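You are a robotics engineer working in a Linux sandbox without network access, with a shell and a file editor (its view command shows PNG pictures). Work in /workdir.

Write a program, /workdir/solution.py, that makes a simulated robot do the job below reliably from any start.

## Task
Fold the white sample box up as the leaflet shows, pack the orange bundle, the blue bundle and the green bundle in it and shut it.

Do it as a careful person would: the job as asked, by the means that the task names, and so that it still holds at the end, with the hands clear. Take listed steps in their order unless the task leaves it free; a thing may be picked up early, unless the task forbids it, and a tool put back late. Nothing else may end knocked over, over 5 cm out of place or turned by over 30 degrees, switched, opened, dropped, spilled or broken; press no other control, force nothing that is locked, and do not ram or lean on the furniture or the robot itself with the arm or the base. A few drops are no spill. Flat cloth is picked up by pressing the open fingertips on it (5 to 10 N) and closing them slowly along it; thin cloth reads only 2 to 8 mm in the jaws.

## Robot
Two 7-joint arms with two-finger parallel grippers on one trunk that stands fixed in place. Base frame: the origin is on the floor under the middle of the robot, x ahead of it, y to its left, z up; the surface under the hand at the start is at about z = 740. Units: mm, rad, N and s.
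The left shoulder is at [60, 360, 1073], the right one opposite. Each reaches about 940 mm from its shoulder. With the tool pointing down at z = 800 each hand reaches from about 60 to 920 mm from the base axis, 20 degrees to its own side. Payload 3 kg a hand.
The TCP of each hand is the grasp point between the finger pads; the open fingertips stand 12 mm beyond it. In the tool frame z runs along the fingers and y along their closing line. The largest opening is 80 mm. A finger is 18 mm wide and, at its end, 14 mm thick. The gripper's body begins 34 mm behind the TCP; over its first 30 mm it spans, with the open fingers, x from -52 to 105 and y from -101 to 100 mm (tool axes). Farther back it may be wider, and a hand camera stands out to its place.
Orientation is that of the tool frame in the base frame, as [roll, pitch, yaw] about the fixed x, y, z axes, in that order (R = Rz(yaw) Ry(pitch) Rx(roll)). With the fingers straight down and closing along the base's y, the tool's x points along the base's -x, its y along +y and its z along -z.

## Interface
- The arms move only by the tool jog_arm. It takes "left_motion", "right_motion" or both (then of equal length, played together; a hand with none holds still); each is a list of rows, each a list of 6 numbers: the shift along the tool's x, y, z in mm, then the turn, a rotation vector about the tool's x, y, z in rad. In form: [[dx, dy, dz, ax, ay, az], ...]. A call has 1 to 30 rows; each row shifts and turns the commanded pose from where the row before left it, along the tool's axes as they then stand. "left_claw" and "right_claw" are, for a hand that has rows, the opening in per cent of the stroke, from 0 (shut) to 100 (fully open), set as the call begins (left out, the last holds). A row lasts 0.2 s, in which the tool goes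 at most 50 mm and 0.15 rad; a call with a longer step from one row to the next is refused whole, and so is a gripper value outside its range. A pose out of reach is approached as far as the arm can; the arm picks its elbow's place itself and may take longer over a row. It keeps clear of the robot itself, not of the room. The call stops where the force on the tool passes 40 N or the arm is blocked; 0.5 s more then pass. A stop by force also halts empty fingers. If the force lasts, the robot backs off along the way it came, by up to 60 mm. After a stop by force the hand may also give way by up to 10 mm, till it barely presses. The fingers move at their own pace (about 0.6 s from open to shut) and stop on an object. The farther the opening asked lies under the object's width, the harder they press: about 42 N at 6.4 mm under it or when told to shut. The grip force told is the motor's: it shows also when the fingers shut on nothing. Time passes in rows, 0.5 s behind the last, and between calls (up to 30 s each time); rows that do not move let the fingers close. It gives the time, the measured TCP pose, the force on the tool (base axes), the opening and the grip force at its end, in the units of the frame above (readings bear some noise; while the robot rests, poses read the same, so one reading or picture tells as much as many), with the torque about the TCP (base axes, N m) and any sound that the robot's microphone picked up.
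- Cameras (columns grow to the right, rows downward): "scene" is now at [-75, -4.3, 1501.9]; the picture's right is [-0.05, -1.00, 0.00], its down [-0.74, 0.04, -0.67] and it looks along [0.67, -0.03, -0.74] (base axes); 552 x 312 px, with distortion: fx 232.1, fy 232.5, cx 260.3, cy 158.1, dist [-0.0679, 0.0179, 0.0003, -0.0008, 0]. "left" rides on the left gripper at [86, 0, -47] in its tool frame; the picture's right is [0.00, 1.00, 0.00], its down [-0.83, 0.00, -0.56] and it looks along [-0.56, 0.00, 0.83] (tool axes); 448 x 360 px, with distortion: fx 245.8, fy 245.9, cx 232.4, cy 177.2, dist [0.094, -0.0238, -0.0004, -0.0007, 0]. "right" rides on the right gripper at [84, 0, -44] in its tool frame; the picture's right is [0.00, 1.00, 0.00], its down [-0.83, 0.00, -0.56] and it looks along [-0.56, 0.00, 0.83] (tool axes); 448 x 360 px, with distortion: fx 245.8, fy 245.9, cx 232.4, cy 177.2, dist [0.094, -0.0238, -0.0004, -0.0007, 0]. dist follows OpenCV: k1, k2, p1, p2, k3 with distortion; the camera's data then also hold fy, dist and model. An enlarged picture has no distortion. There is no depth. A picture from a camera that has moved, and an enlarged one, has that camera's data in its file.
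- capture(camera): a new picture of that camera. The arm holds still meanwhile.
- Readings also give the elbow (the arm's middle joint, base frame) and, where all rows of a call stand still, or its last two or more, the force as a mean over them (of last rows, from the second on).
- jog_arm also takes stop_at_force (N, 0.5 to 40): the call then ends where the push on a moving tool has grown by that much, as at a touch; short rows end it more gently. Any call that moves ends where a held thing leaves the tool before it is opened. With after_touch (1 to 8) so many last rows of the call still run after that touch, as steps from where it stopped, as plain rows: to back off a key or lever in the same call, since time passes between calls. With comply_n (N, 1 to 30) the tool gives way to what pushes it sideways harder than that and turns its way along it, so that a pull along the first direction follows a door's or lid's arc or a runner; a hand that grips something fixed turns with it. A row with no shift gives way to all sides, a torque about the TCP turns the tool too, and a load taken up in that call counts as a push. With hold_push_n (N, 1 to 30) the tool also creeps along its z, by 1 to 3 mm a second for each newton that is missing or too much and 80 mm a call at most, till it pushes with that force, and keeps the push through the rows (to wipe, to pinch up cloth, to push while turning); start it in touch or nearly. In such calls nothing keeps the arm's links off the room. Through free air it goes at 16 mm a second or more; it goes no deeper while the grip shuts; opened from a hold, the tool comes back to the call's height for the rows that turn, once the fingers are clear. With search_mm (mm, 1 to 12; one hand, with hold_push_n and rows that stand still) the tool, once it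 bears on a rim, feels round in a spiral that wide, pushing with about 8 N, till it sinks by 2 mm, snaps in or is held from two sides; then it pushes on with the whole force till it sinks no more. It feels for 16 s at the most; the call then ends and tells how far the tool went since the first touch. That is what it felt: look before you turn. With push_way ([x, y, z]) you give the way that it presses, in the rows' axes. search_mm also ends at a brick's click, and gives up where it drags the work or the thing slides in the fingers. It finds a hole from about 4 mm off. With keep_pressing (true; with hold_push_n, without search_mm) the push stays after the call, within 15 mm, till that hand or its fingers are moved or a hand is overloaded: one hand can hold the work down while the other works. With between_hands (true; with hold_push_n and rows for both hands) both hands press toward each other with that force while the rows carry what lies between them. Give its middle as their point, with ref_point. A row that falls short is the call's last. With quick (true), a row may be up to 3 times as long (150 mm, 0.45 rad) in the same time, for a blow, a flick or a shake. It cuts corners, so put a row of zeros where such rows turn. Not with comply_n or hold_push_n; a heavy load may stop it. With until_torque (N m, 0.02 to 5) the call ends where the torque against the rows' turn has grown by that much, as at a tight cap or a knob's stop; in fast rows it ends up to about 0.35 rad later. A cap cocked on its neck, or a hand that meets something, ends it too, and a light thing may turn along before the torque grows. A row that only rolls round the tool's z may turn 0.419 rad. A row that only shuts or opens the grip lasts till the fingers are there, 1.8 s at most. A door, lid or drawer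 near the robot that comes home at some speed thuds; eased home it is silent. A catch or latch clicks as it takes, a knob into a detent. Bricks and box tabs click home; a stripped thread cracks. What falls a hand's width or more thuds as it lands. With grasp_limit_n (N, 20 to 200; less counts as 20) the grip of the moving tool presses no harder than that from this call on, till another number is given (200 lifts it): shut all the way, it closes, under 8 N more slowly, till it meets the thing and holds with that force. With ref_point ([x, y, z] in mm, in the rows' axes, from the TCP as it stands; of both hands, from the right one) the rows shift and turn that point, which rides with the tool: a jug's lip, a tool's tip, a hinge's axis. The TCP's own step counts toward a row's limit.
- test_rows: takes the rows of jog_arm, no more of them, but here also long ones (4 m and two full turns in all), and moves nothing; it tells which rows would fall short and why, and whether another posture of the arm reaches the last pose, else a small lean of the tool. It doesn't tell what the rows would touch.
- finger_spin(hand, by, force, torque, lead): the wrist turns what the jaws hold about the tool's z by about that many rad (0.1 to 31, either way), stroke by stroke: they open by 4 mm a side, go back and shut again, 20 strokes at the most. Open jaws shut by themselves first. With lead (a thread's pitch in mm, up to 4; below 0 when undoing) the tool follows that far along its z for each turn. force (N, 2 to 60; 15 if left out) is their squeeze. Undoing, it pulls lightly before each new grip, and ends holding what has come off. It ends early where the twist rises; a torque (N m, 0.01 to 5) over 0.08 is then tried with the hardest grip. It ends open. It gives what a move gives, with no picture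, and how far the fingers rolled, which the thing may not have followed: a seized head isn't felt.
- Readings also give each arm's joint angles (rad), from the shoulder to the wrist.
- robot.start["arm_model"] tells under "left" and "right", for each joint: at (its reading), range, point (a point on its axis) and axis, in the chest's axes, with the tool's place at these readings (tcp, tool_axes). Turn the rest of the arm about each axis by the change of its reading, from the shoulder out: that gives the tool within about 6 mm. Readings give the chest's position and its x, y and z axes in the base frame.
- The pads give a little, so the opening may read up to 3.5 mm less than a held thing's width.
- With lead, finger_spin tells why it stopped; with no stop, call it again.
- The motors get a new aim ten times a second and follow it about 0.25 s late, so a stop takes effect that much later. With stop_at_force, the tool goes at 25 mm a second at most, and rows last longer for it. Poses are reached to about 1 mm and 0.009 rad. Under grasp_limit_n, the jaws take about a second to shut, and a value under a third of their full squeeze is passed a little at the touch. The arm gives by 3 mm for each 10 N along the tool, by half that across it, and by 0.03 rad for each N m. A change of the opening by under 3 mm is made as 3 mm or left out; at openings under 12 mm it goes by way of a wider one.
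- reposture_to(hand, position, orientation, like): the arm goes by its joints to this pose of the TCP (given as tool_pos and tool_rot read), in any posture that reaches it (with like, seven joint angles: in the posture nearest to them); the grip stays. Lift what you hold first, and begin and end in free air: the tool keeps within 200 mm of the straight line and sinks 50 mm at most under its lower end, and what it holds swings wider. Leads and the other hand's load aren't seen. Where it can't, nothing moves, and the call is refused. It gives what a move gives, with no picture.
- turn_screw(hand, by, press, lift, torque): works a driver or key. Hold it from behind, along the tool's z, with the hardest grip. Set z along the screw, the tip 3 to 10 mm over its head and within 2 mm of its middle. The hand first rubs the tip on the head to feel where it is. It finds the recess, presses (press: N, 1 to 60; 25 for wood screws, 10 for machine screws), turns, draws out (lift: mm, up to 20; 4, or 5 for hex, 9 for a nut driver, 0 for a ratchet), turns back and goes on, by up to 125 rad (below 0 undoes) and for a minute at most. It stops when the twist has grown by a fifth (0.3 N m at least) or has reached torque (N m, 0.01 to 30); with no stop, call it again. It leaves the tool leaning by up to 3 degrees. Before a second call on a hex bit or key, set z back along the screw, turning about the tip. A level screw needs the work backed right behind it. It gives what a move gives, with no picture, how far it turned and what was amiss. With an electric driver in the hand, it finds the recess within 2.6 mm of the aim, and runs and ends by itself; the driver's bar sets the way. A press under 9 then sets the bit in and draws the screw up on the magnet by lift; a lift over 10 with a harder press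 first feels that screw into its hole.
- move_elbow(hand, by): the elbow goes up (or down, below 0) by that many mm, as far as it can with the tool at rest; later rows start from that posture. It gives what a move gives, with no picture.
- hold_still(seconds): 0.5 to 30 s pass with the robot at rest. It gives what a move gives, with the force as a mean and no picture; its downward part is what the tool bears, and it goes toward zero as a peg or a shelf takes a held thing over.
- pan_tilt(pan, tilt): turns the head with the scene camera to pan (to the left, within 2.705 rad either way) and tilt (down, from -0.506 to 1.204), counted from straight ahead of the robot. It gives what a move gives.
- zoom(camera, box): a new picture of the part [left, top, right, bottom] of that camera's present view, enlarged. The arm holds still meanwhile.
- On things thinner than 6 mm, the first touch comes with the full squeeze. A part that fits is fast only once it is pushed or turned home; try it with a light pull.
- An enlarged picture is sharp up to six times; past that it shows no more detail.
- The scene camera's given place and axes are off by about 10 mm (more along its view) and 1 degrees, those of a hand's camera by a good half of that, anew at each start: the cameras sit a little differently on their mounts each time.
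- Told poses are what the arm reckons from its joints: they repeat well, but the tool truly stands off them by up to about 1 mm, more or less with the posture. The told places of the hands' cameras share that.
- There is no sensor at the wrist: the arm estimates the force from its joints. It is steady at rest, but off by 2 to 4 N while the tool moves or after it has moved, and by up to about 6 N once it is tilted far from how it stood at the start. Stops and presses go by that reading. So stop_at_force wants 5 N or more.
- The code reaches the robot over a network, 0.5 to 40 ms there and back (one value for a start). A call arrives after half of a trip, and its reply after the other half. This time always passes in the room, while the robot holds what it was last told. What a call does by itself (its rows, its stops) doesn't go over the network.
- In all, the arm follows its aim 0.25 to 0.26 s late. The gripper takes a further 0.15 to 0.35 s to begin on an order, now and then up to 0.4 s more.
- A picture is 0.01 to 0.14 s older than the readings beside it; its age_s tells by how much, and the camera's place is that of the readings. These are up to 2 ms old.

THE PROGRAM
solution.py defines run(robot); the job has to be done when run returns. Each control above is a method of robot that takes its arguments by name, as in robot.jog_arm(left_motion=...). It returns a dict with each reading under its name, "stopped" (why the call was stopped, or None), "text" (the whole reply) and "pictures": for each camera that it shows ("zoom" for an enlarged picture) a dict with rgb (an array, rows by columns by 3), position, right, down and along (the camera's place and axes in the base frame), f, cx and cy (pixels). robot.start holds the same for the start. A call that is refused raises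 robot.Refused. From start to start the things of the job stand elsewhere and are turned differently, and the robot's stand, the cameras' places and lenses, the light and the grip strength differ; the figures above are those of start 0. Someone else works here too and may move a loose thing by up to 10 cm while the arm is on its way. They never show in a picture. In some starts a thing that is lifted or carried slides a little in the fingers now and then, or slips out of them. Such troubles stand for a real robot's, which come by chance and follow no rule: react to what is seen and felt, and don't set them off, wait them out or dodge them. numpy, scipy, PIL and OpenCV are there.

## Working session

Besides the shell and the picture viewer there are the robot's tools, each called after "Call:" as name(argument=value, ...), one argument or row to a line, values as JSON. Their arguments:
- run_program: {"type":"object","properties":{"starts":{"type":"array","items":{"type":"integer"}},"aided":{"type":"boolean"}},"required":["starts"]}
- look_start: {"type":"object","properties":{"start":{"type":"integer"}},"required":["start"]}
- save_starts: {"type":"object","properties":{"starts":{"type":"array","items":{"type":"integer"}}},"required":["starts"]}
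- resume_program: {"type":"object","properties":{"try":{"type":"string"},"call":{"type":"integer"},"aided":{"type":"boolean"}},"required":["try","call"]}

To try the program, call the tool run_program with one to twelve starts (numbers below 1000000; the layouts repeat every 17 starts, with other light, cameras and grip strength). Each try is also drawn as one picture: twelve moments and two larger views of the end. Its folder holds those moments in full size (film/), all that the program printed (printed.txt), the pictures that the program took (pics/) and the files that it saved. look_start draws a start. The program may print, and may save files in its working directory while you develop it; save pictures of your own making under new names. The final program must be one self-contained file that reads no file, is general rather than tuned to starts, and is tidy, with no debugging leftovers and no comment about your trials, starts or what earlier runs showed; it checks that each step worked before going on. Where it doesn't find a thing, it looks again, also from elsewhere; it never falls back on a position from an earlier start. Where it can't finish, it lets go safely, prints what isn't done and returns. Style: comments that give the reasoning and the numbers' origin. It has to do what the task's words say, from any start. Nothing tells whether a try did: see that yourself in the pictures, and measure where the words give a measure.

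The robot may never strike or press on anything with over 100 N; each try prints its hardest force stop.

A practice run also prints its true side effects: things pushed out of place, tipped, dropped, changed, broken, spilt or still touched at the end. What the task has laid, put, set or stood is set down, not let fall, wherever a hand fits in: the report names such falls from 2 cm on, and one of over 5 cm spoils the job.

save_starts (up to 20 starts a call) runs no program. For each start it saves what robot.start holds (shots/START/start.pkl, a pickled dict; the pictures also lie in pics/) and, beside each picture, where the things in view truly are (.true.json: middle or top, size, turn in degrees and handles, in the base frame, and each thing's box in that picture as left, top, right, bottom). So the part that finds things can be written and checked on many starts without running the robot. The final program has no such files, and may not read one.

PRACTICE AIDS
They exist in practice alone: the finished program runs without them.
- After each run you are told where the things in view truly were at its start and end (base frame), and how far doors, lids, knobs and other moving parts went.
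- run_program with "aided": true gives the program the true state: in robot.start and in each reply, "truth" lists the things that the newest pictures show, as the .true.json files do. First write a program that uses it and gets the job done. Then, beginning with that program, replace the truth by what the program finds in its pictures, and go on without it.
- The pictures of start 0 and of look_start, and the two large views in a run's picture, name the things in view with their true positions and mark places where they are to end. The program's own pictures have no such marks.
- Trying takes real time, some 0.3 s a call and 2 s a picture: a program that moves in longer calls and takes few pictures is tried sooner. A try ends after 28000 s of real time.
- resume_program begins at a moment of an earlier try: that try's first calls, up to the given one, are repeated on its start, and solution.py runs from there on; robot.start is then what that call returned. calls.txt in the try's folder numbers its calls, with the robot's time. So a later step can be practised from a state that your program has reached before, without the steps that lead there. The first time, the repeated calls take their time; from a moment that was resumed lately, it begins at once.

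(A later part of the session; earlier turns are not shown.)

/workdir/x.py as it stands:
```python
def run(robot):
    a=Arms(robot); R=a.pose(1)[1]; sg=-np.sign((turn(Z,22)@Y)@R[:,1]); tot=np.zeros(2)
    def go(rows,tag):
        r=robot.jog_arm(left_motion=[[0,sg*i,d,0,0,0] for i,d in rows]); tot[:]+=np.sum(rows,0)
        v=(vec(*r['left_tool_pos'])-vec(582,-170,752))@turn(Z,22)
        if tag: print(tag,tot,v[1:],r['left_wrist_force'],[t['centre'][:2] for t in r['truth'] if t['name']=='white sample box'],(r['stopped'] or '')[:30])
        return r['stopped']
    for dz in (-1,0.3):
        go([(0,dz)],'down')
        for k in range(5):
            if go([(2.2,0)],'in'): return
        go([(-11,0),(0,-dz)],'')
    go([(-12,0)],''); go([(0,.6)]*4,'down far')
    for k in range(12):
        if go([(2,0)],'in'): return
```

```bash
cd /workdir && sed -n 1,400p src/p4.py
```

```text
# ---------------------------------------------------------------- the job

COLOURS = ("orange", "blue", "green")
# The middle of a wing's straight edge.
WING_U = 187
# A crease keeps 0.59 of the angle that it was held at for 8 s, and stays wherever it is
# left up to 8 degrees short of that.
HOLD_SECONDS = 8
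# Fingertips this high above a bundle's underside pass over the flat card beside it.
GRIP_Z = 5
# A carried bundle's underside: 15 mm above the walls.
CARRY = 72
# The stack's place: the middle between the inner wall with the tuck and the back ears.
STACK_U = 3
# An opening that holds the card with half of the full squeeze.
PINCH = 1.5
# The height of the folded front wall's top, which is also that of the shut lid.
WALL_TOP = 58.5


def on_tuck(wall, lid, tuck, radius, out=0):
    """For these three folds, the (u, z) of a point that far along the tuck and outside it."""
    angle = wall + lid + tuck
    return (vec(FLOOR_U, HALF) + WALL * heading(wall) + (TUCK_U - LID_U) * heading(wall + lid)
            + radius * heading(angle) + out * heading(angle - 90))


class Eyes:
    """Knows where the box, the mat and the bundles are."""

    def __init__(self, robot):
        self.arms = Arms(robot)
        self.fix = dict.fromkeys(("scene", "left", "right"), np.zeros(6))
        self.scene = self.box = self.mat = self.mat_half = self.white = None
        self.folds, self.bundles, self.packed = {}, {}, []

    def picture(self, camera):
        return View(self.arms.call("capture", camera=camera)["pictures"][camera], self.fix[camera])

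    def zoom(self, pose, u0, u1, half_width, heights=(0,)):
        """An enlarged scene picture of a block that is given in the frame of pose."""
        pixels = self.scene.project(place(pose, list(itertools.product((u0, u1), (-half_width, half_width), heights))))
        size = vec(*self.scene.white.shape[::-1])
        middle = (pixels.min(0) + pixels.max(0)) / 2
        half = np.clip(np.ptp(pixels, axis=0) / 2, size / 12, size / 2)
        middle = np.clip(middle, half, size - half)
        reply = self.arms.call("zoom", camera="scene", box=np.r_[middle - half, middle + half].round().astype(int).tolist())
        return View(reply["pictures"]["zoom"], self.fix["scene"])

    def zoom_on_box(self, names=PANELS):
        u, v = np.concatenate([PANELS[name][3] for name in names]).T
        return self.zoom(self.box, u.min() - 15, u.max() + 15, np.abs(v).max() + 15, (0, 60))

    def hand_picture(self, hand, over, axes):
        self.arms.fly({hand: [(over, axes)]}, {hand: 80}, still=2)
        return self.picture(NAME[hand])

    def wide_views(self):
        """Ever other looks at the whole mat: from the head, then from each hand."""
        self.arms.home()
        yield self.zoom(self.mat, -150, MAT_DEPTH + 20, self.mat_half + 70)
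        for hand in NAME:
            view = self.hand_picture(hand, place(self.mat, (120, hand * 150, 330)), DOWN)
            self.arms.home()
            yield view

    def survey(self):
        """Find the flat blank, set the cameras right on it, then find the mat and the bundles."""
        for pan in (None, None, 0.0, 0.35, -0.35):
            self.arms.home()
            if pan is not None:
                self.arms.call("pan_tilt", pan=pan, tilt=0.83)
            self.scene = self.picture("scene")
            # The windows are wide because the camera is not yet set right.
            self.box, share = find_box(self.scene, {}, vec(620, 0), 400, np.arange(0.0, 360, 3), (8, 6, 5))
            if share > 0.5 and self.calibrated() and self.found_mat():
                return self.look_at_bundles()
        raise Trouble("the flat box is not to be seen on its mat")

    def calibrated(self):
        shots = []
        middle = place(self.box, MIDDLE)
        for hand in NAME:
            # Two places far apart for each of two turns of the hand: the shifts show how
            # the camera is turned, the turns show how it is shifted.
            for ahead, aside, height, axes in ((140, 130, 250, across(hand)), (-170, 130, 230, across(hand)),
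                                               (-130, 190, 300, DOWN), (-130, -130, 230, DOWN)):
                over = middle + vec(ahead, hand * aside, height)
                over[:2] = min(over[0], 730), hand * max(hand * over[1], -120)
                shots.append((NAME[hand], self.hand_picture(hand, over, axes)))
            self.arms.home()
        shots.append(("scene", self.zoom_on_box()))
        pose, fix, share = calibrate(shots, self.box)
        if share > 0.6:
            self.box, self.fix = pose, fix
            self.scene.correct(fix["scene"])
        return share > 0.6

    def found_mat(self):
        view = self.zoom((*place(self.box, MIDDLE)[:2], 0), -330, 400, 480)
        card = place(self.box, [[(u, v, 2 * HALF) for u in range(-100, 201, 20) for v in range(-100, 101, 20)]])
        self.white = np.median(view.sample(view.rgb, view.project(card))[0], 0)
        self.mat, self.mat_half = find_mat(view, self.white, place(self.box, MIDDLE)) or (None, None)
        return self.mat is not None

    def look_at_box(self, unsure=()):
        """With the hands away, find the box again by all its panels but the unsure ones."""
        views = self.wide_views()
        for _ in range(4):
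            self.box, share = self.refind_box(self.zoom_on_box(), unsure)
            if share > 0.45:
                return
            for view in itertools.islice(views, 1):
                self.box, _ = find_box(view, self.folds, place(self.mat, (150, 0, 0)), 300, np.arange(0.0, 360, 3))
        raise Trouble("the box is not to be seen")

    def refind_box(self, view, unsure=()):
        """The box's pose, where it was unless it fits clearly better elsewhere, and the fit."""
        here = fit_box(view, self.folds, self.box, unsure=unsure)
        if here[1] > 0.7:
            return here
        elsewhere = find_box(view, self.folds, self.box, 120, self.box[2] + np.arange(-30, 31, 3))[0]
        elsewhere = fit_box(view, self.folds, elsewhere, unsure=unsure)
        return elsewhere if elsewhere[1] > here[1] + 0.1 else here

    def confirm_box(self):
        """With the hands over it and hiding much of it, make sure nobody has moved the box."""
        pose, _ = self.refind_box(self.zoom_on_box(), ["tuck"])
        if np.abs(pose - self.box).max() > 3.5:
            self.box = pose
            raise Trouble("the box has been moved")

    def close_views(self, names):
        """Ever other looks at some of the box's panels: from the head, then from each hand."""
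        yield self.zoom_on_box(names)
        u, v = np.concatenate([PANELS[name][3] for name in names]).mean(0)
        for hand in NAME:
            view = self.hand_picture(hand, place(self.box, (u, v / 2, 210)) + vec(-70, hand * 50, 0), DOWN)
            self.arms.home()
            yield view

    def measure(self, *choices):
        """Measure folds (see fit_folds) and note those of the clearest look."""
        names = [name for group, _ in choices for name in group]
        looks = []
        for view in self.close_views(names):
            pose, _ = fit_box(view, self.folds, self.box, unsure=names)
            looks.append(fit_folds(view, pose, self.folds, *choices))
            if looks[-1][1] > CLEAR:
                break
        self.folds, _ = max(looks, key=lambda look: look[1])

    def bundle_near(self, colour, pose, height=0, reach=20, swing=8):
        """A close look at a bundle that should be at pose; None if it isn't."""
        view = self.zoom(pose, -125 - reach, 125 + reach, 30 + reach, (height + BUNDLE[2],))
        found, share = find_bundle(view, colour, self.white, pose, reach, pose[2] + np.arange(-swing, swing + 1, 2), height)
        # In the hand, its body hides a third of the bundle.
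        return found if share > 0.35 else None

    def look_at_bundles(self):
        """Find the bundles that are still to be packed."""
        missing = [colour for colour in COLOURS if colour not in self.packed]
        for view in self.wide_views():
            for colour in list(missing):
                pose, share = find_bundle(view, colour, self.white, place(self.mat, (200, 0, 0)), 420, np.arange(0.0, 360, 4))
                if share > 0.45:
                    close = self.bundle_near(colour, pose)
                    self.bundles[colour] = pose if close is None else close
                    missing.remove(colour)
            if not missing:
                return
        raise Trouble(f"the {missing[0]} bundle is not to be seen")


class Job(Eyes):
    def at(self, u, v, z, axes, point=TIP * Z, box=None):
        """The pose that puts a point of the tool at a place; place and axes in the box frame."""
        box = self.box if box is None else box
        axes = turn(Z, box[2]) @ axes
        return place(box, (u, v, z)) - axes @ point, axes

    def go(self, hand, *poses, jaws=None, **options):
        return self.arms.move({hand: list(poses)}, None if jaws is None else {hand: jaws}, **options)

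    def attempt(self, action, done, what):
        """Do a step until a look shows that it has worked, three times at the most."""
        for _ in range(3):
            try:
                action()
            except Trouble as trouble:
                print(f"While trying to {what}: {trouble}")
                self.arms.let_go()
            self.arms.home()
            if done():
                return
        raise Trouble(f"could not {what}")

    @property
    def facing(self):
        """+1 while the lid lies away from the robot, -1 while it lies toward it."""
        return 1 if cos(self.box[2]) > 0 else -1

    @property
    def near_hand(self):
        return 1 if place(self.box, MIDDLE)[1] > 0 else -1

    def hold_down(self, hand, u, v, axes, force, z=2 * HALF):
        """Pin the card with the fingertips, for as long as this hand is left alone."""
        # The last rows are short, as card on a table is hard.
        self.go(hand, *(self.at(u, v, z + above, axes) for above in (15, 7, 3.5, 2, 0.8, -0.4, -1.7, -3)))
        # Begun in the air, the press would overshoot; 3 mm too deep is some 10 N.
        self.go(hand, self.arms.aim[hand], still=3, hold_push_n=force, keep_pressing=True,
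                push_way=(-Z @ self.arms.aim[hand][1]).tolist())
        if abs(self.arms.lag(hand)[2] - 3) > 4:
            raise Trouble("the holding fingers did not come down on the card")

    def skim(self, hand, pose):
        """Lower the fingertips to 1 mm above the table, where pose would have them on it, and
        tell how high that is.  The card's edge is too thin to be met without feeling for the
        table, and tips that slide on the mat judder."""
        if self.go(hand, shifted(pose, 3 * Z), stop_at_force=9):
            raise Trouble("the fingers met something beside the flap")
        self.go(hand, shifted(pose, -2.5 * Z), step=0.9, still=1)
        height = (self.arms.pose(hand)[0] - pose[0])[2] + 1
        self.go(hand, shifted(pose, 3 * Z))
        self.arms.aim[hand] = self.arms.pose(hand)
        self.go(hand, shifted(pose, height * Z))
        return height

    # ------------------------------------------------------------ making room

    def clear(self, claims):
        """Move every bundle that lies in the way of the claims to a free place on the mat."""
        for _ in range(6):
            self.look_at_bundles()
            moves = self.ways_out(claims)
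            if not moves:
                return
            try:
                self.put_aside(*moves[0])
            except Trouble as trouble:
                print(f"While making room: {trouble}")
                self.arms.let_go()
        raise Trouble("could not get the bundles out of the way")

    def ways_out(self, claims):
        """For each bundle in the way of the claims: its colour, a hand and the nearest free pose."""
        spots = place(self.mat, [(a, b, 0) for a in np.arange(90, MAT_DEPTH - 125, 12)
                                 for b in np.arange(10 - self.mat_half, self.mat_half - 9, 6)])
        bundles, moves = dict(self.bundles), []
        for colour, pose in self.bundles.items():
            if gap(place(pose, BUNDLE_POINTS), claims) > 2:
                continue
            hand = 1 if pose[1] > place(self.box, MIDDLE)[1] else -1
            others = [other for name, other in bundles.items() if name != colour]
            yaw = pose[2] + wrap(-pose[2], 180)
            free = spots[reaches(hand, spots)]
            for points, taken in ((BUNDLE_POINTS, [(self.box, footprint(self.folds)), *claims]),
                                  (BUNDLE_POINTS, [(other, [BUNDLE_PATCH, GRIP_PATCH]) for other in others]),
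                                  (GRIP_POINTS, [(other, [BUNDLE_PATCH]) for other in others])):
                free = free[gap(free[:, None] + points, taken) > np.full(len(free), 6)]
            if not len(free):
                raise Trouble(f"there is no free place for the {colour} bundle")
            bundles[colour] = vec(*min(free, key=lambda spot: np.linalg.norm(spot[:2] - pose[:2]))[:2], yaw)
            moves.append((colour, hand, bundles[colour]))
        return moves

    def put_aside(self, colour, hand, goal):
        pose = self.bundles[colour]
        self.pick(hand, colour)
        # A short way needs no more height than it takes to pass over another bundle.
        height = 24 if np.linalg.norm(goal[:2] - pose[:2]) < 200 else CARRY
        grasp = place(goal, (GRIP_Z + TIP) * Z), turn(Z, goal[2] - pose[2]) @ self.arms.aim[hand][1]
        self.go(hand, shifted(self.arms.aim[hand], height * Z), shifted(grasp, height * Z), shifted(grasp, 8 * Z), carrying=True)
        self.set_down(hand, grasp)

    def pick(self, hand, colour, height=0):
        """Shut the jaws on the middle of a bundle."""
        pose = self.bundles[colour]
        axes = turn(Z, wrap(pose[2] + 45 * hand, 180) - 45 * hand) @ DOWN
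        grasp = (place(pose, (0, 0, height + GRIP_Z + TIP)), axes)
        # Opened no wider than needed, as neighbours may lie within 17 mm.
        self.arms.fly({hand: [shifted(grasp, 90 * Z), shifted(grasp, 24 * Z)]}, {hand: BUNDLE[1] + 7})
        if self.go(hand, grasp, stop_at_force=9):
            raise Trouble(f"the fingers met something on the way down to the {colour} bundle")
        if abs(self.arms.grip(hand, 0, grasp_limit_n=25) - BUNDLE[1]) > 4:
            raise Trouble(f"the {colour} bundle is not between the jaws")

    def set_down(self, hand, grasp):
        self.go(hand, grasp, stop_at_force=9, carrying=True)
        self.arms.grip(hand, BUNDLE[1] + 9, grasp_limit_n=200)
        self.arms.back_off(hand, 100 * Z)

    # ------------------------------------------------------------ sliding the box

    def working_pose(self, patches):
        """Where to put the box: square to the table, with the front flaps over its edge so
        that a finger gets under them, and with the bundles off the patches if that can be."""
        # At x = 526 the arms reach the tuck.  The front crease has to stay on the table.
        ahead = np.clip(526 - self.mat[0], 82 - MAT_MARGIN, 145 - MAT_MARGIN)
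        points = np.array([place(pose, BUNDLE_POINTS) for pose in self.bundles.values()])
        options = []
        # The flaps stay on the mat, and the far hand has to reach the lid.
        for y in np.arange(max(self.mat[1] + 200 - self.mat_half, -120), min(self.mat[1] + self.mat_half - 200, 120), 5):
            goal = vec(self.mat[0] + ahead, y, 0)
            claims = [(pose, footprint(self.folds)) for pose in slide_path(self.box, goal)] + [(goal, patches)]
            gaps = gap(points, claims)
            merit = np.minimum(gaps, 15).sum() - 100 * np.sum(gaps < 2) - 0.02 * abs(abs(y) - 50)
            options.append((merit, goal, claims))
        for _, goal, claims in sorted(options, key=lambda option: -option[0]):
            with contextlib.suppress(Trouble):
                self.ways_out(claims)
                return goal, claims
        raise Trouble("there is no room to slide the box into place")

    def slide(self, side, goal):
        """Pinch a raised side, which also stands it upright, and take the box to goal."""
        angle = wrap(goal[2] - self.box[2])
        # For a long turn the near hand has to reach both sides, and its wrist turns further
        # one way than the other.
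        hand = side if abs(angle) < 45 else self.near_hand
        axes = DOWN if hand * angle > -60 else turn(Z, 180) @ DOWN
        top = side * (FLOOR_V + WALL * cos(self.folds["side", side]) / 2)
        self.arms.fly({hand: [self.at(0, top, 110, axes), self.at(0, top, 70, axes)]}, {hand: 36})
        self.confirm_box()
        self.go(hand, self.at(0, top, 25, axes), self.at(0, side * FLOOR_V, 25, axes))
        self.arms.grip(hand, PINCH)
        self.go(hand, *(self.at(0, side * FLOOR_V, 25, axes, box=pose) for pose in slide_path(self.box, goal)), step=15)
        self.box, self.folds["side", side] = goal, 90
        self.arms.grip(hand, 24)
        self.arms.back_off(hand, 85 * Z)

    def arrange(self, side, patches):
        self.look_at_bundles()
        goal, claims = self.working_pose(patches)
        self.clear(claims)
        self.bring(side, goal)

    def bring(self, side, goal):
        def done():
            self.look_at_box()
            return np.abs(wrap(self.box - goal) / [8, 8, 4]).max() < 1

        self.attempt(lambda: self.slide(side, goal), done, "slide the box into place")

    # ------------------------------------------------------------ folding

    def lift_flap(self, side, u, crease, edge, holder, top):
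        """Fold a side or a wing over to the angle top, from where it lies flat on the table.

        Nothing gets under the flap, so the back of the shut fingers leans on its cut edge
        and takes it up by friction, then pushes it on by its face.
        """
        hand, flip = side * self.facing, turn(Z, 90 - 90 * self.facing)
        holder_axes, length = flip @ across(-hand), edge - crease

        def finger(out, z):
            return self.at(u, side * (crease + out), z, flip @ DOWN, vec(0, -hand * FINGER, TIP))

        def on_face(angle, radius=length - 12):
            return finger(*(radius * heading(angle) + HALF * heading(angle - 90) + (0, HALF)))

        self.arms.fly({-hand: [self.at(*holder, z, holder_axes) for z in (90, 25)],
                       hand: [finger(length + 6, z) for z in (90, 25)]}, {-hand: 70, hand: 0})
        self.hold_down(-hand, *holder, holder_axes, 30)
        self.confirm_box()
        low = self.skim(hand, finger(length + 6, 0))
        # 5 mm too far gives about 10 N on the edge, three times what the crease asks.
        self.go(hand, finger(length - 5, low), step=4)
        self.go(hand, *(finger((length - 5) * cos(angle), low + (length - 4) * sin(angle))
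                        for angle in (2, 5, 9, 14, 20, 27, 34, 41, 48, 56)))
        arc = [on_face(angle) for angle in np.linspace(90, top, 7)]
        self.go(hand, *arc, step=10)
        self.arms.wait(HOLD_SECONDS)
        self.go(hand, *arc[::-1], finger(22, length - 8), finger(22, 90), step=12)
        self.arms.back_off(-hand, 85 * Z)

    def fold_side(self, side):
        name, ears = ("side", side), [("ear", side, end) for end in (1, -1)]

        def action():
            self.clear([(self.box, [finger_patch(side, 0, SIDE_V)])])
            self.look_at_box()
            self.lift_flap(side, 0, FLOOR_V, SIDE_V, (0, -side * 80), 159)

        def done():
            # On the way over, the ears meet the card and stay bent outward.
            self.folds.update({name: 90, **dict.fromkeys(ears, -30)})
            self.look_at_box([name, *ears])
            self.measure(([name], np.arange(0, 101, 2)), (ears, (0, -15, -22, -29, -36, -43)))
            return self.folds[name] > 84

        self.attempt(action, done, "fold a side up")

    def fold_sides(self):
        points = np.concatenate([place(pose, BUNDLE_POINTS) for pose in self.bundles.values()])
        first = max(NAME, key=lambda side: gap(points, [(self.box, [finger_patch(side, 0, SIDE_V)])]))
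        self.fold_side(first)
```

```bash
cd /workdir && sed -n 401,770p src/p4.py
```

```text
        self.arrange(first, [finger_patch(-first, 0, SIDE_V)])
        self.fold_side(-first)

    def turn_ears(self, side, ends):
        """Fold ears in with the jaws as a loose fork.

        The fork twists an ear about its crease; a plain push would tip the side over instead.
        """
        up, inside = vec(0, side * cos(89), sin(89)), vec(0, -side * sin(89), cos(89))

        def fork(end, angle, above=0):
            way = end * cos(angle) * X + sin(angle) * inside
            point = vec(end * EAR_U, side * FLOOR_V, HALF) + (28 + above) * up + 44 * way
            return self.at(*point, np.column_stack([-way, np.cross(up, way), -up]))

        holder = (178, -side * 60)
        self.arms.fly({-side: [self.at(*holder, 90, across(-side))], side: [self.at(0, side * 150, 110, across(side))]},
                      {-side: 56, side: 40})
        self.hold_down(-side, *holder, across(-side), 20)
        self.confirm_box()
        for end in ends:
            # The wrist turns no further out than this; the open fork still takes the ear in.
            start = max(self.folds["ear", side, end], -25)
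            self.go(side, fork(end, start, 55), fork(end, start), jaws=40)
            self.arms.grip(side, 6)
            self.go(side, *(fork(end, angle) for angle in (*np.arange(start + 7.5, 152, 7.5), 152)))
            self.arms.wait(5)
            self.go(side, *(fork(end, angle) for angle in np.linspace(152, 85, 10)[1:]))
            self.arms.grip(side, 24)
            self.go(side, fork(end, 85, 55))
            self.folds["ear", side, end] = 85
        self.arms.back_off(-side, 90 * Z)

    def fold_ears(self):
        def ends_out(side):
            return [end for end in (-1, 1) if self.folds["ear", side, end] < 76]

        def done(side):
            ears = [("ear", side, end) for end in (-1, 1)]
            self.look_at_box([("side", side), *ears])
            self.measure(([("side", side)], np.arange(78, 95, 2)), (ears, np.arange(77, 94, 4)))
            for ear in ears:
                self.measure(([ear], np.arange(-50, 120, 2)))
            return not ends_out(side)

        for side in NAME:
            self.attempt(lambda: self.turn_ears(side, ends_out(side)), lambda: done(side), "fold the ears in")
        # The sides have sagged outward by now, which lifts the ears into the inner wall's way.
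        self.bring(1, self.box)
        self.arrange(-1, [finger_patch(side, WING_U, WING_V) for side in NAME])

    def roll_front(self):
        """Raise the front wall, roll the inner wall over the ears and press its tabs home."""
        # Leaning back this far, the near hand's wrist would come too close to its shoulder.
        hand, opening = -self.near_hand, 40

        def back(u, z, up=0, opening=opening):
            return self.at(u, 70 * hand, z, across(hand, 45), on_finger(hand, opening / 2 + FINGER, up))

        def under(angle, bend, opening=0):
            """The far finger's back under the flap's end, with its upper creases bent by bend."""
            way = heading(180 - angle - bend)
            end = (vec(-FLOOR_U, HALF) + 52.9 * heading(180 - angle) + 7 * heading(180 - angle - bend / 2)
                   + 53.4 * way + HALF * heading(270 - angle - bend))
            return back(*end, 12, opening) if angle + bend < 45 else back(*(end - 12 * way), 0, opening)

        def pad(u, z, lean, opening, up=0):
            """The near finger's pad on the outside of the front wall."""
            return self.at(u, 70 * hand, z + up, across(hand, lean), on_finger(hand, -opening / 2, up))

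        def rolled(z, lean, opening):
            return pad(-63.2, z, lean, opening, 15.5)

        # First break the lowest crease alone: it bears the most while the flap is long.
        # The robot's own stand leaves no more room than this behind the flap.
        before = shifted(under(-4, 0), -19 * turn(Z, self.box[2])[:, 0])
        self.arms.fly({-hand: [self.at(66, -v * hand, z, across(-hand)) for v, z in ((200, 150), (25, 90), (25, 25))],
                       hand: [self.at(-30, 120 * hand, 130, across(hand)), shifted(before, 110 * Z), shifted(before, 60 * Z)]},
                      {-hand: 80, hand: 0})
        self.hold_down(-hand, 66, -25 * hand, across(-hand), 25)
        self.confirm_box()
        self.go(hand, before)
        self.go(hand, *(under(*state) for state in ((-4, 0), (3, 3), (10, 7), (20, 9), (32, 9), (45, 9), (60, 9), (75, 9))), step=8)
        self.go(hand, under(60, 6), under(45, 3), under(28, 0), under(28, 0, opening), step=12)
        self.arms.grip(hand, opening)
        # The holder makes way; the far finger then curls the flap over and down inside while
        # the near one comes to rest against the wall.
        self.arms.back_off(-hand, 25 * Z)
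        self.hold_down(-hand, 115, -25 * hand, across(-hand), 20)
        self.go(hand, *(back(u, z) for u, z in ((-138, 64), (-108, 89), (-70, 97), (-52, 96), (-39, 91), (-25, 78))), step=8)
        for z, lean in ((38, 35), (32, 30), (26, 30), (20, 30)):
            self.go(hand, pad(-65, z, lean, opening), step=8)
        self.go(hand, pad(-63.4, 18, 15, 34), jaws=34, step=3, swing=3.5)
        self.go(hand, pad(-63.4, 17, 0, 30), jaws=30, step=3, swing=3.5)
        self.go(hand, rolled(18, -12, 30), step=3, swing=3.5)
        self.go(hand, rolled(17, -12, 24), jaws=0, step=3, still=3)
        # Rolling the pinch one way lifts the tabs over the floor, the other way drags them
        # down into their slots.
        for lean in (-8, -4, 0, -8, -16, -24):
            self.go(hand, rolled(16, lean, float(self.arms.reading(hand, "opening"))), step=1, swing=2, still=1)
        self.arms.grip(hand, 36)
        self.arms.aim[hand] = self.arms.pose(hand)
        self.go(hand, rolled(20, 0, 30), rolled(100, 0, 30))
        self.arms.back_off(-hand, 90 * Z)

    def fold_front(self):
        flaps = {"front wall": 90, "wall top": 85, "inner wall": 95, ("ear", 1, -1): 90, ("ear", -1, -1): 90}

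        def done():
            # Each of the two tabs clicks as it goes home.
            locked = self.arms.heard.count("click") >= 2
            if locked:
                self.folds.update(flaps)
            self.look_at_box(() if locked else flaps)
            return locked

        self.arms.heard = ""
        self.attempt(self.roll_front, done, "lock the front wall")

    def fold_wing(self, side):
        name = ("wing", side)

        def action():
            self.clear([(self.box, [finger_patch(side, WING_U, WING_V)])])
            self.look_at_box()
            self.lift_flap(side, WING_U, LID_V, WING_V, (170, -side * 70), 165)

        def done():
            # A wing has to lean in a little to pass inside the side when the lid comes down.
            self.folds[name] = 95
            self.look_at_box([name])
            self.measure(([name], np.arange(0, 112, 1.5)))
            return self.folds[name] > 90

        self.attempt(action, done, "fold a wing of the lid")

    def lift_tuck(self):
        """Fold the tuck like a wing, but only so far that it springs back to about 47 degrees:
        that spring against the inner wall is all that keeps the lid shut."""
        hand, length = self.near_hand, END_U - TUCK_U

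        def finger(out, z):
            # The far finger's pad does the work, which keeps the hand's body off what stands
            # behind the mat.  The lean lifts the near finger over the lid; the tilt, which
            # makes a corner of the pad the tip, keeps the wrist off the other hand's.
            return self.at(TUCK_U + out, 75 * hand, z, across(hand, -2.5, 15), on_finger(hand, 40) + 6 * X)

        def on_face(angle):
            return finger(*(35 * heading(angle) + HALF * heading(angle - 90) + (0, HALF)))

        def lift(under, top):
            self.go(hand, finger(length - 7.5, low), step=3, still=2)
            self.go(hand, *(finger(length * cos(angle) - 7.5 * (1 - angle / 80), max(length * sin(angle) - under, 0) + low)
                            for angle in np.arange(3, top + 1, 3)), step=3)

        holder = (157, -25 * hand)
        self.arms.fly({-hand: [self.at(*holder, z, across(-hand)) for z in (100, 25)],
                       hand: [finger(length + 6, z) for z in (80, 25)]}, {-hand: 80, hand: 80})
        self.hold_down(-hand, *holder, across(-hand), 30)
        self.confirm_box()
        low = self.skim(hand, finger(length + 6, 0))
        # This crease is twice as long as a side's and needs 13 N on the edge, which still creeps
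        # down the finger.  So a first lift only makes room to take the edge higher up.
        lift(2, 42)
        self.go(hand, finger(length + 6, 25), finger(length + 6, low + 1), step=12)
        lift(12, 63)
        self.go(hand, on_face(85), on_face(96), step=10)
        self.arms.wait(1)
        self.go(hand, on_face(80), finger(45, 25), finger(45, 80), step=10)
        self.arms.back_off(-hand, 85 * Z)

    def fold_lid_flaps(self):
        for side in NAME:
            self.fold_wing(side)

        def action():
            self.clear([(self.box, [(TUCK_U, END_U + 40, -100, 100)])])
            self.look_at_box()
            self.lift_tuck()

        def done():
            self.folds["tuck"] = 47
            self.look_at_box(["tuck"])
            self.measure((["tuck"], np.arange(0, 80, 2)))
            return self.folds["tuck"] > 35

        self.attempt(action, done, "fold the tuck")

    # ------------------------------------------------------------ packing

    def pack_one(self, colour, level):
        self.look_at_bundles()
        self.look_at_box()
        pose = self.bundles[colour]
        hand = 1 if pose[1] > self.box[1] else -1
        self.pick(hand, colour)
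        over = self.at(STACK_U, 0, CARRY + GRIP_Z, across(hand))
        yaw = pose[2] + Rotation.from_matrix(over[1] @ self.arms.aim[hand][1].T).as_euler("xyz", degrees=True)[2]
        self.go(hand, shifted(self.arms.aim[hand], CARRY * Z), over, step=40, carrying=True)
        # The bundle may have been shifted before the jaws shut, or have slid in them since.
        held = self.bundle_near(colour, vec(*over[0][:2], yaw), CARRY, 100, 4)
        if held is None:
            raise Trouble(f"the {colour} bundle is not to be seen in the hand")
        off = (vec(*held[:2], 0) - over[0]) @ turn(Z, self.box[2])[:, 1]
        # The hand's body, 46 mm above the tips, has to stay clear of the front wall.
        grasp = self.at(STACK_U, -off, max(level + GRIP_Z, 12), across(hand))
        self.go(hand, self.at(STACK_U, -off, CARRY + GRIP_Z, across(hand)), carrying=True)
        self.set_down(hand, grasp)
        self.bundles[colour] = vec(*place(self.box, (STACK_U, 0, 0))[:2], yaw)

    def pack(self):
        for index, colour in enumerate(COLOURS):
            level = 2 * HALF + index * BUNDLE[2]

            def done():
                self.look_at_box()
                pose = self.bundle_near(colour, self.bundles[colour], level)
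                if pose is None:
                    return False
                u, v, _ = (vec(*pose[:2], 0) - vec(*self.box[:2], 0)) @ turn(Z, self.box[2])
                return abs(u - STACK_U) < 10 and abs(v) < 4 and abs(wrap(pose[2] - self.box[2] + 90, 180)) < 4

            self.attempt(lambda: self.pack_one(colour, level), done, f"pack the {colour} bundle")
            self.packed.append(colour)
            del self.bundles[colour]

    # ------------------------------------------------------------ shutting

    def raise_lid(self, hand):
        """Pinch the tuck and lead the lid up and over with it, until it slopes by 55 degrees."""
        wall_now, lid_now = self.folds["back wall"], self.folds["lid"]

        def pinch(wall, lid, tuck, radius=17):
            # The wrist can lean the hand back to just short of level.
            tuck = min(tuck, 177 - wall - lid)
            u, z = on_tuck(wall, lid, tuck, radius)
            return self.at(u, hand * 88, z, across(hand, wall + lid + tuck - 90))

        # The back wall's crease has to give first, so the other two are kept within their
        # springy range (18 degrees) until the wall stands.
        course = [(0, 0, 90), (3, 3, 85), (7, 7, 78), (12, 10, 72), (18, 12, 66), (26, 12, 60), (34, 12, 55), (42, 12, 50),
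                  (50, 12, 48), (58, 12, 46), (66, 12, 45), (74, 12, 44), (81, 13, 43), (87, 15, 42), (87, 22, 40)]
        course = [(wall, max(lid, lid_now), tuck) for wall, lid, tuck in course if wall > min(wall_now, 86)]
        start = wall_now, lid_now, min(90, course[0][2] + 5)
        # The holder stands on the front wall's top, leaning away from the coming lid.
        leaning = turn(Y, -25) @ DOWN
        self.arms.fly({-hand: [self.at(-59, -hand * 88, z, leaning) for z in (120, 80)],
                       hand: [pinch(*start, radius) for radius in (90, 60)]}, {-hand: 32, hand: 80})
        self.hold_down(-hand, -59, -hand * 88, leaning, 20, WALL_TOP)
        self.confirm_box()
        self.go(hand, pinch(*start))
        self.arms.grip(hand, 0)
        self.go(hand, *(pinch(*state) for state in course), step=12, carrying=True)
        self.arms.back_off(-hand, 30 * Z)
        self.arms.fly({-hand: [self.at(-80, -hand * 200, 130, leaning), self.at(40, -hand * 270, 200, across(-hand))]}, {-hand: 62})
        self.go(hand, *(pinch(87, lid, 35) for lid in (30, 38, 46, 55) if lid > min(lid_now, 54)), step=8, carrying=True)
        self.folds.update({"back wall": 87, "lid": 55})

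    def tuck_in(self, hand):
        """The other hand lowers the lid while this one bends the tuck in behind the front wall."""
        lid_now = self.folds["lid"]

        def straddle(lid, aside=20, back=0):
            """One finger behind the back wall, which would lean out, and one on the lid."""
            behind, way = vec(64, 41), heading(lid + 90)
            crease = vec(FLOOR_U, HALF + WALL) + HALF * heading(lid) - behind
            span = crease + (np.sqrt((crease @ way) ** 2 - crease @ crease + 62 ** 2) - crease @ way) * way
            u, z = behind + span / 2 + back * heading(78)
            return self.at(u, -hand * aside, z, across(-hand, -np.degrees(np.arctan2(span[1], -span[0])), 15))

        def push(lid, tuck, out=0):
            u, z = on_tuck(90, lid, tuck, 29, HALF + out)
            return self.at(u, hand * 25, z, across(hand, 10, 15), on_finger(hand, 12.5, 1))

        self.arms.fly({-hand: [straddle(lid_now, 200, 60), straddle(lid_now, back=50), straddle(lid_now, back=15)]}, {-hand: 62})
        self.go(-hand, straddle(lid_now), step=5)
        self.arms.grip(hand, 36)
        self.arms.back_off(hand, -70 * self.arms.aim[hand][1][:, 2])
        self.arms.fly({hand: [self.at(-130, hand * 60, 160, across(hand, 40)), push(lid_now, 30, 25), push(lid_now, 30, 8)]}, {hand: 0})
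        # Bent past square, the tuck's edge comes down inside the wall instead of on it.
        self.go(hand, *(push(lid_now, tuck) for tuck in np.linspace(38, 103, 10)), step=5)
        for lid, tuck in ((60, 104), (64, 104), (67, 103), (70, 100)):
            self.arms.move({hand: [push(max(lid, lid_now), tuck)], -hand: [straddle(max(lid, lid_now))]}, step=5)
        self.go(-hand, straddle(76), step=3, swing=3)
        self.go(hand, *(self.at(-85, hand * 25, z, across(hand, 10, 15)) for z in (80, 115)), step=10)
        self.go(-hand, straddle(84), step=3, swing=3)
        self.arms.wait(3)
        self.arms.fly({-hand: [straddle(84, back=60), self.at(40, -hand * 270, 200, across(-hand))]})

    def press_lid(self, hand):
        """Press the lid's front down flush and let its crease settle."""
        def over(z):
            return self.at(-30, hand * 25, z, across(hand, 10, 15))

        self.arms.fly({hand: [over(115), over(85)]}, {hand: 0})
        # Tilted and leaning, the fingers' corner is some 5 mm lower than their middle.
        self.go(hand, over(72), over(WALL_TOP + 3.5), step=3)
        self.arms.wait(HOLD_SECONDS)
        self.go(hand, over(70), step=5)
        self.arms.back_off(hand, 60 * Z)

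    def close_lid(self):
        """Take the lid on from wherever it stands."""
        hand = self.near_hand
        if self.folds["back wall"] < 75 or self.folds["lid"] < 50:
            self.raise_lid(hand)
        if self.folds["lid"] < 76:
            self.tuck_in(hand)
        self.press_lid(hand)

    def centre_box(self):
        """Take the box by its front wall to where both arms have room for the lid."""
        hand = self.near_hand
        goal = vec(self.box[0], 40 * hand, self.box[2])

        def on_wall(z, box=None):
            return self.at(-57, 0, z, across(hand), box=box)

        self.arms.fly({hand: [on_wall(120), on_wall(75)]}, {hand: 22})
        self.confirm_box()
        if self.go(hand, on_wall(40), stop_at_force=9):
            raise Trouble("the fingers did not pass round the front wall")
        self.arms.grip(hand, 0, grasp_limit_n=20)
        self.go(hand, on_wall(40, goal), step=12)
        self.box = goal
        self.arms.grip(hand, 22, grasp_limit_n=200)
        self.arms.back_off(hand, 70 * Z)

    def shut(self):
        lid_panels = ["back wall", "lid", "tuck", ("wing", 1), ("wing", -1)]

        def centred():
            self.look_at_box()
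            return abs(self.box[1]) < 65

        def done():
            self.measure((["back wall"], np.r_[0:80:3, 81:92]), (["lid"], np.r_[0:84:3, 84:96]),
                         (["tuck"], [50]), (lid_panels[3:], [96]))
            # Level is 180 degrees, and the picture tells it to within 2.
            if self.folds["back wall"] + self.folds["lid"] > 174:
                return True
            self.look_at_box()
            return False

        if not centred():
            self.attempt(self.centre_box, centred, "slide the box to the middle")
        self.folds.update({"back wall": 0, "lid": 0})
        self.attempt(self.close_lid, done, "shut the lid")


def run(robot):
    job = Job(robot)
    steps = [("find the box and the bundles", job.survey), ("fold the sides up", job.fold_sides),
             ("fold the ears in", job.fold_ears), ("fold and lock the front wall", job.fold_front),
             ("fold the lid's wings and tuck", job.fold_lid_flaps), ("pack the bundles", job.pack),
             ("shut the lid", job.shut)]
    for index, (_, step) in enumerate(steps):
        try:
            step()
        except Trouble as trouble:
            job.arms.let_go()
            with contextlib.suppress(Trouble):
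                job.arms.home()
            print(f"Stopped: {trouble}. Not done: {'; '.join(what for what, _ in steps[index:])}.")
            return
    print("The box is folded, packed and shut.")
```

```bash
cd /workdir; cat sm.sh lg.sh rs.sh; cat vt.py; cat t4.py; ls; nproc
```

```text
# sh sm.sh run-prefix : what is out of the ordinary in each try
for d in /workdir/runs/$1*; do echo "== ${d##*/} $(grep '^#' $d/log.txt | tail -1 | cut -d' ' -f1,2)"
grep "PRINT\|STOP\|BAD\|SHORT\|calibrate\b.* 0\.[0-7]\|fit_folds.* \(0\.[0-3].\|-0...\)$" $d/log.txt | grep -v "roll_front.*\(held thing\|SHORT\)\|packed and shut" | sed 's/  */ /g; s/; the commanded pose.*//; s/(the readings.*//' | cut -c1-${2:-190} | head -${3:-14}; done
# sh lg.sh run [from-pattern] [width] : compact log
d=$(ls -d /workdir/runs/$1 /workdir/runs/$1_* 2>/dev/null | tail -1)
sed -n "/${2:-.}/,\$p" $d/log.txt | grep -v "SEE.*find_bundle.* \(0\.[6-9]\|1\.\).*\|SEE.* box .* ok$\| home:[0-9]* .*o[0-9.]*$" | sed 's/STATE.*//; s/  */ /g' | cut -c1-${3:-170}
# sh rs.sh run stage [more stages..] : build a resume program, print the call number
d=$(ls -d /workdir/runs/$1 /workdir/runs/$1_* 2>/dev/null | tail -1); shift
l=$(grep "^STAGE $1 " $d/log.txt | tail -1); n=$(echo "$l" | cut -d' ' -f4)
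cat > x.py <<F
def run(robot):
    j=resume(robot,${l#*STATE },$n)
    try:
        for n in "$*".split(): getattr(j,n)()
    except Trouble as t: print('STOPPED',t); j.arms.let_go()
F
sh mk.sh x.py; echo $d $n
import os,json,glob,time,pickle,sys,re
for p in ('p1','p2'): exec(open(f'src/{p}.py').read())
np.set_printoptions(precision=2,suppress=True,linewidth=200)
def load(f):
    c=json.load(open(f.replace('.png','.json'))); c['rgb']=cv2.imread(f)[:,:,::-1].copy(); return c
def truth(i):
    T={}
    for f in glob.glob(f"shots/{i if os.path.isdir(f'shots/{i}') else i%17}/pics/*.true.json"):
        d=json.load(open(f)); d=d if isinstance(d,list) else d.get('things',d)
        for t in d: T[t['name']]=t
    return T
def tpose(t,a=0): return vec(*t['centre'][:2],t['yaw']+a)
def draw(view,edges,k=3,col=(255,0,0),im=None):
    if im is None: im=cv2.resize(view.rgb.astype(np.uint8),None,fx=k,fy=k,interpolation=cv2.INTER_CUBIC)
    for p in view.project(edges[:,0]): cv2.circle(im,tuple(np.round((p+.5)*k-.5).astype(int)),1,col,-1)
    return im
def save(im,f='v/a.png'): cv2.imwrite(f,np.ascontiguousarray(im[:,:,::-1]))
def states(run):
    out=[]
    with open(f'runs/{run}/states.pkl','rb') as f:
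        while True:
            try: out.append(pickle.load(f))
            except EOFError: return out
KEY={'RF':('ear',-1,-1),'RB':('ear',-1,1),'LF':('ear',1,-1),'LB':('ear',1,1),'RS':('side',-1),'LS':('side',1),'FW':'front wall','WT':'wall top','IW':'inner wall','BW':'back wall','LID':'lid','TK':'tuck','RW':('wing',-1),'LW':('wing',1)}
def tfolds(s): return {KEY[k]:v for k,v in s['T'].items() if k in KEY}
def sview(s): return View(s['pic'],s['fix'][s['cam']])
def grid(ims,cols,f='v/a.png',scale=1):
    h=max(i.shape[0] for i in ims); w=max(i.shape[1] for i in ims); rows=(len(ims)+cols-1)//cols; o=np.zeros((rows*h,cols*w,3),np.uint8)
    for k,i in enumerate(ims): o[k//cols*h:k//cols*h+i.shape[0],k%cols*w:k%cols*w+i.shape[1]]=i
    save(cv2.resize(o,None,fx=scale,fy=scale,interpolation=cv2.INTER_AREA if scale<1 else cv2.INTER_CUBIC),f)
exec(open('vt.py').read())
for run in sys.argv[1:]:
  last=None
  for s in states(run):
    if 'look_at_box' not in s['where'] or s['cam']!='scene': continue
    F=tfolds(s); key=(tuple(round(v/3) for v in F.values()),s['T']['box'])
    if key==last: continue
    last=key; v=sview(s); tb=vec(*s['T']['box'][:3])
    G={k:(0 if abs(a)<4 else a) for k,a in F.items()}
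    p,sh=fit_box(v,G,tb+[2,2,0.5],unsure=['tuck'] if G.get('tuck',0)>4 else [])
    o=''
    for k,a in G.items():
        if a and (k=='tuck' or k[0] in('side','ear','wing')) and not(k[0]=='ear' and k[2]==-1 and G.get('front wall')):
            f,c=fit_folds(v,p,G,([k],np.arange(-50,120,2) if k[0]=='ear' else np.arange(0,112,2)))
            o+=' %s %.0f:%.0f(%.2f)'%([n for n in KEY if KEY[n]==k][0],a,f[k],c)
    print(run[4:],s['call'],(p-tb).round(1),'%.2f'%sh,o)
boxmodel.py
chk.py
ed.py
exp.py
exp_scoop.py
fake.py
last.sh
lg.sh
lib0.py
mk.sh
mont.py
off.py
ortho.py
pics
rs.sh
runs
shots
sm.sh
solution.py
src
st.py
st2.py
st3.py
st_old.py
start0
sw.py
sw2.py
sw3.py
t.py
t1.py
t2.py
t3.py
t4.py
v
vt.py
x.py
2
```

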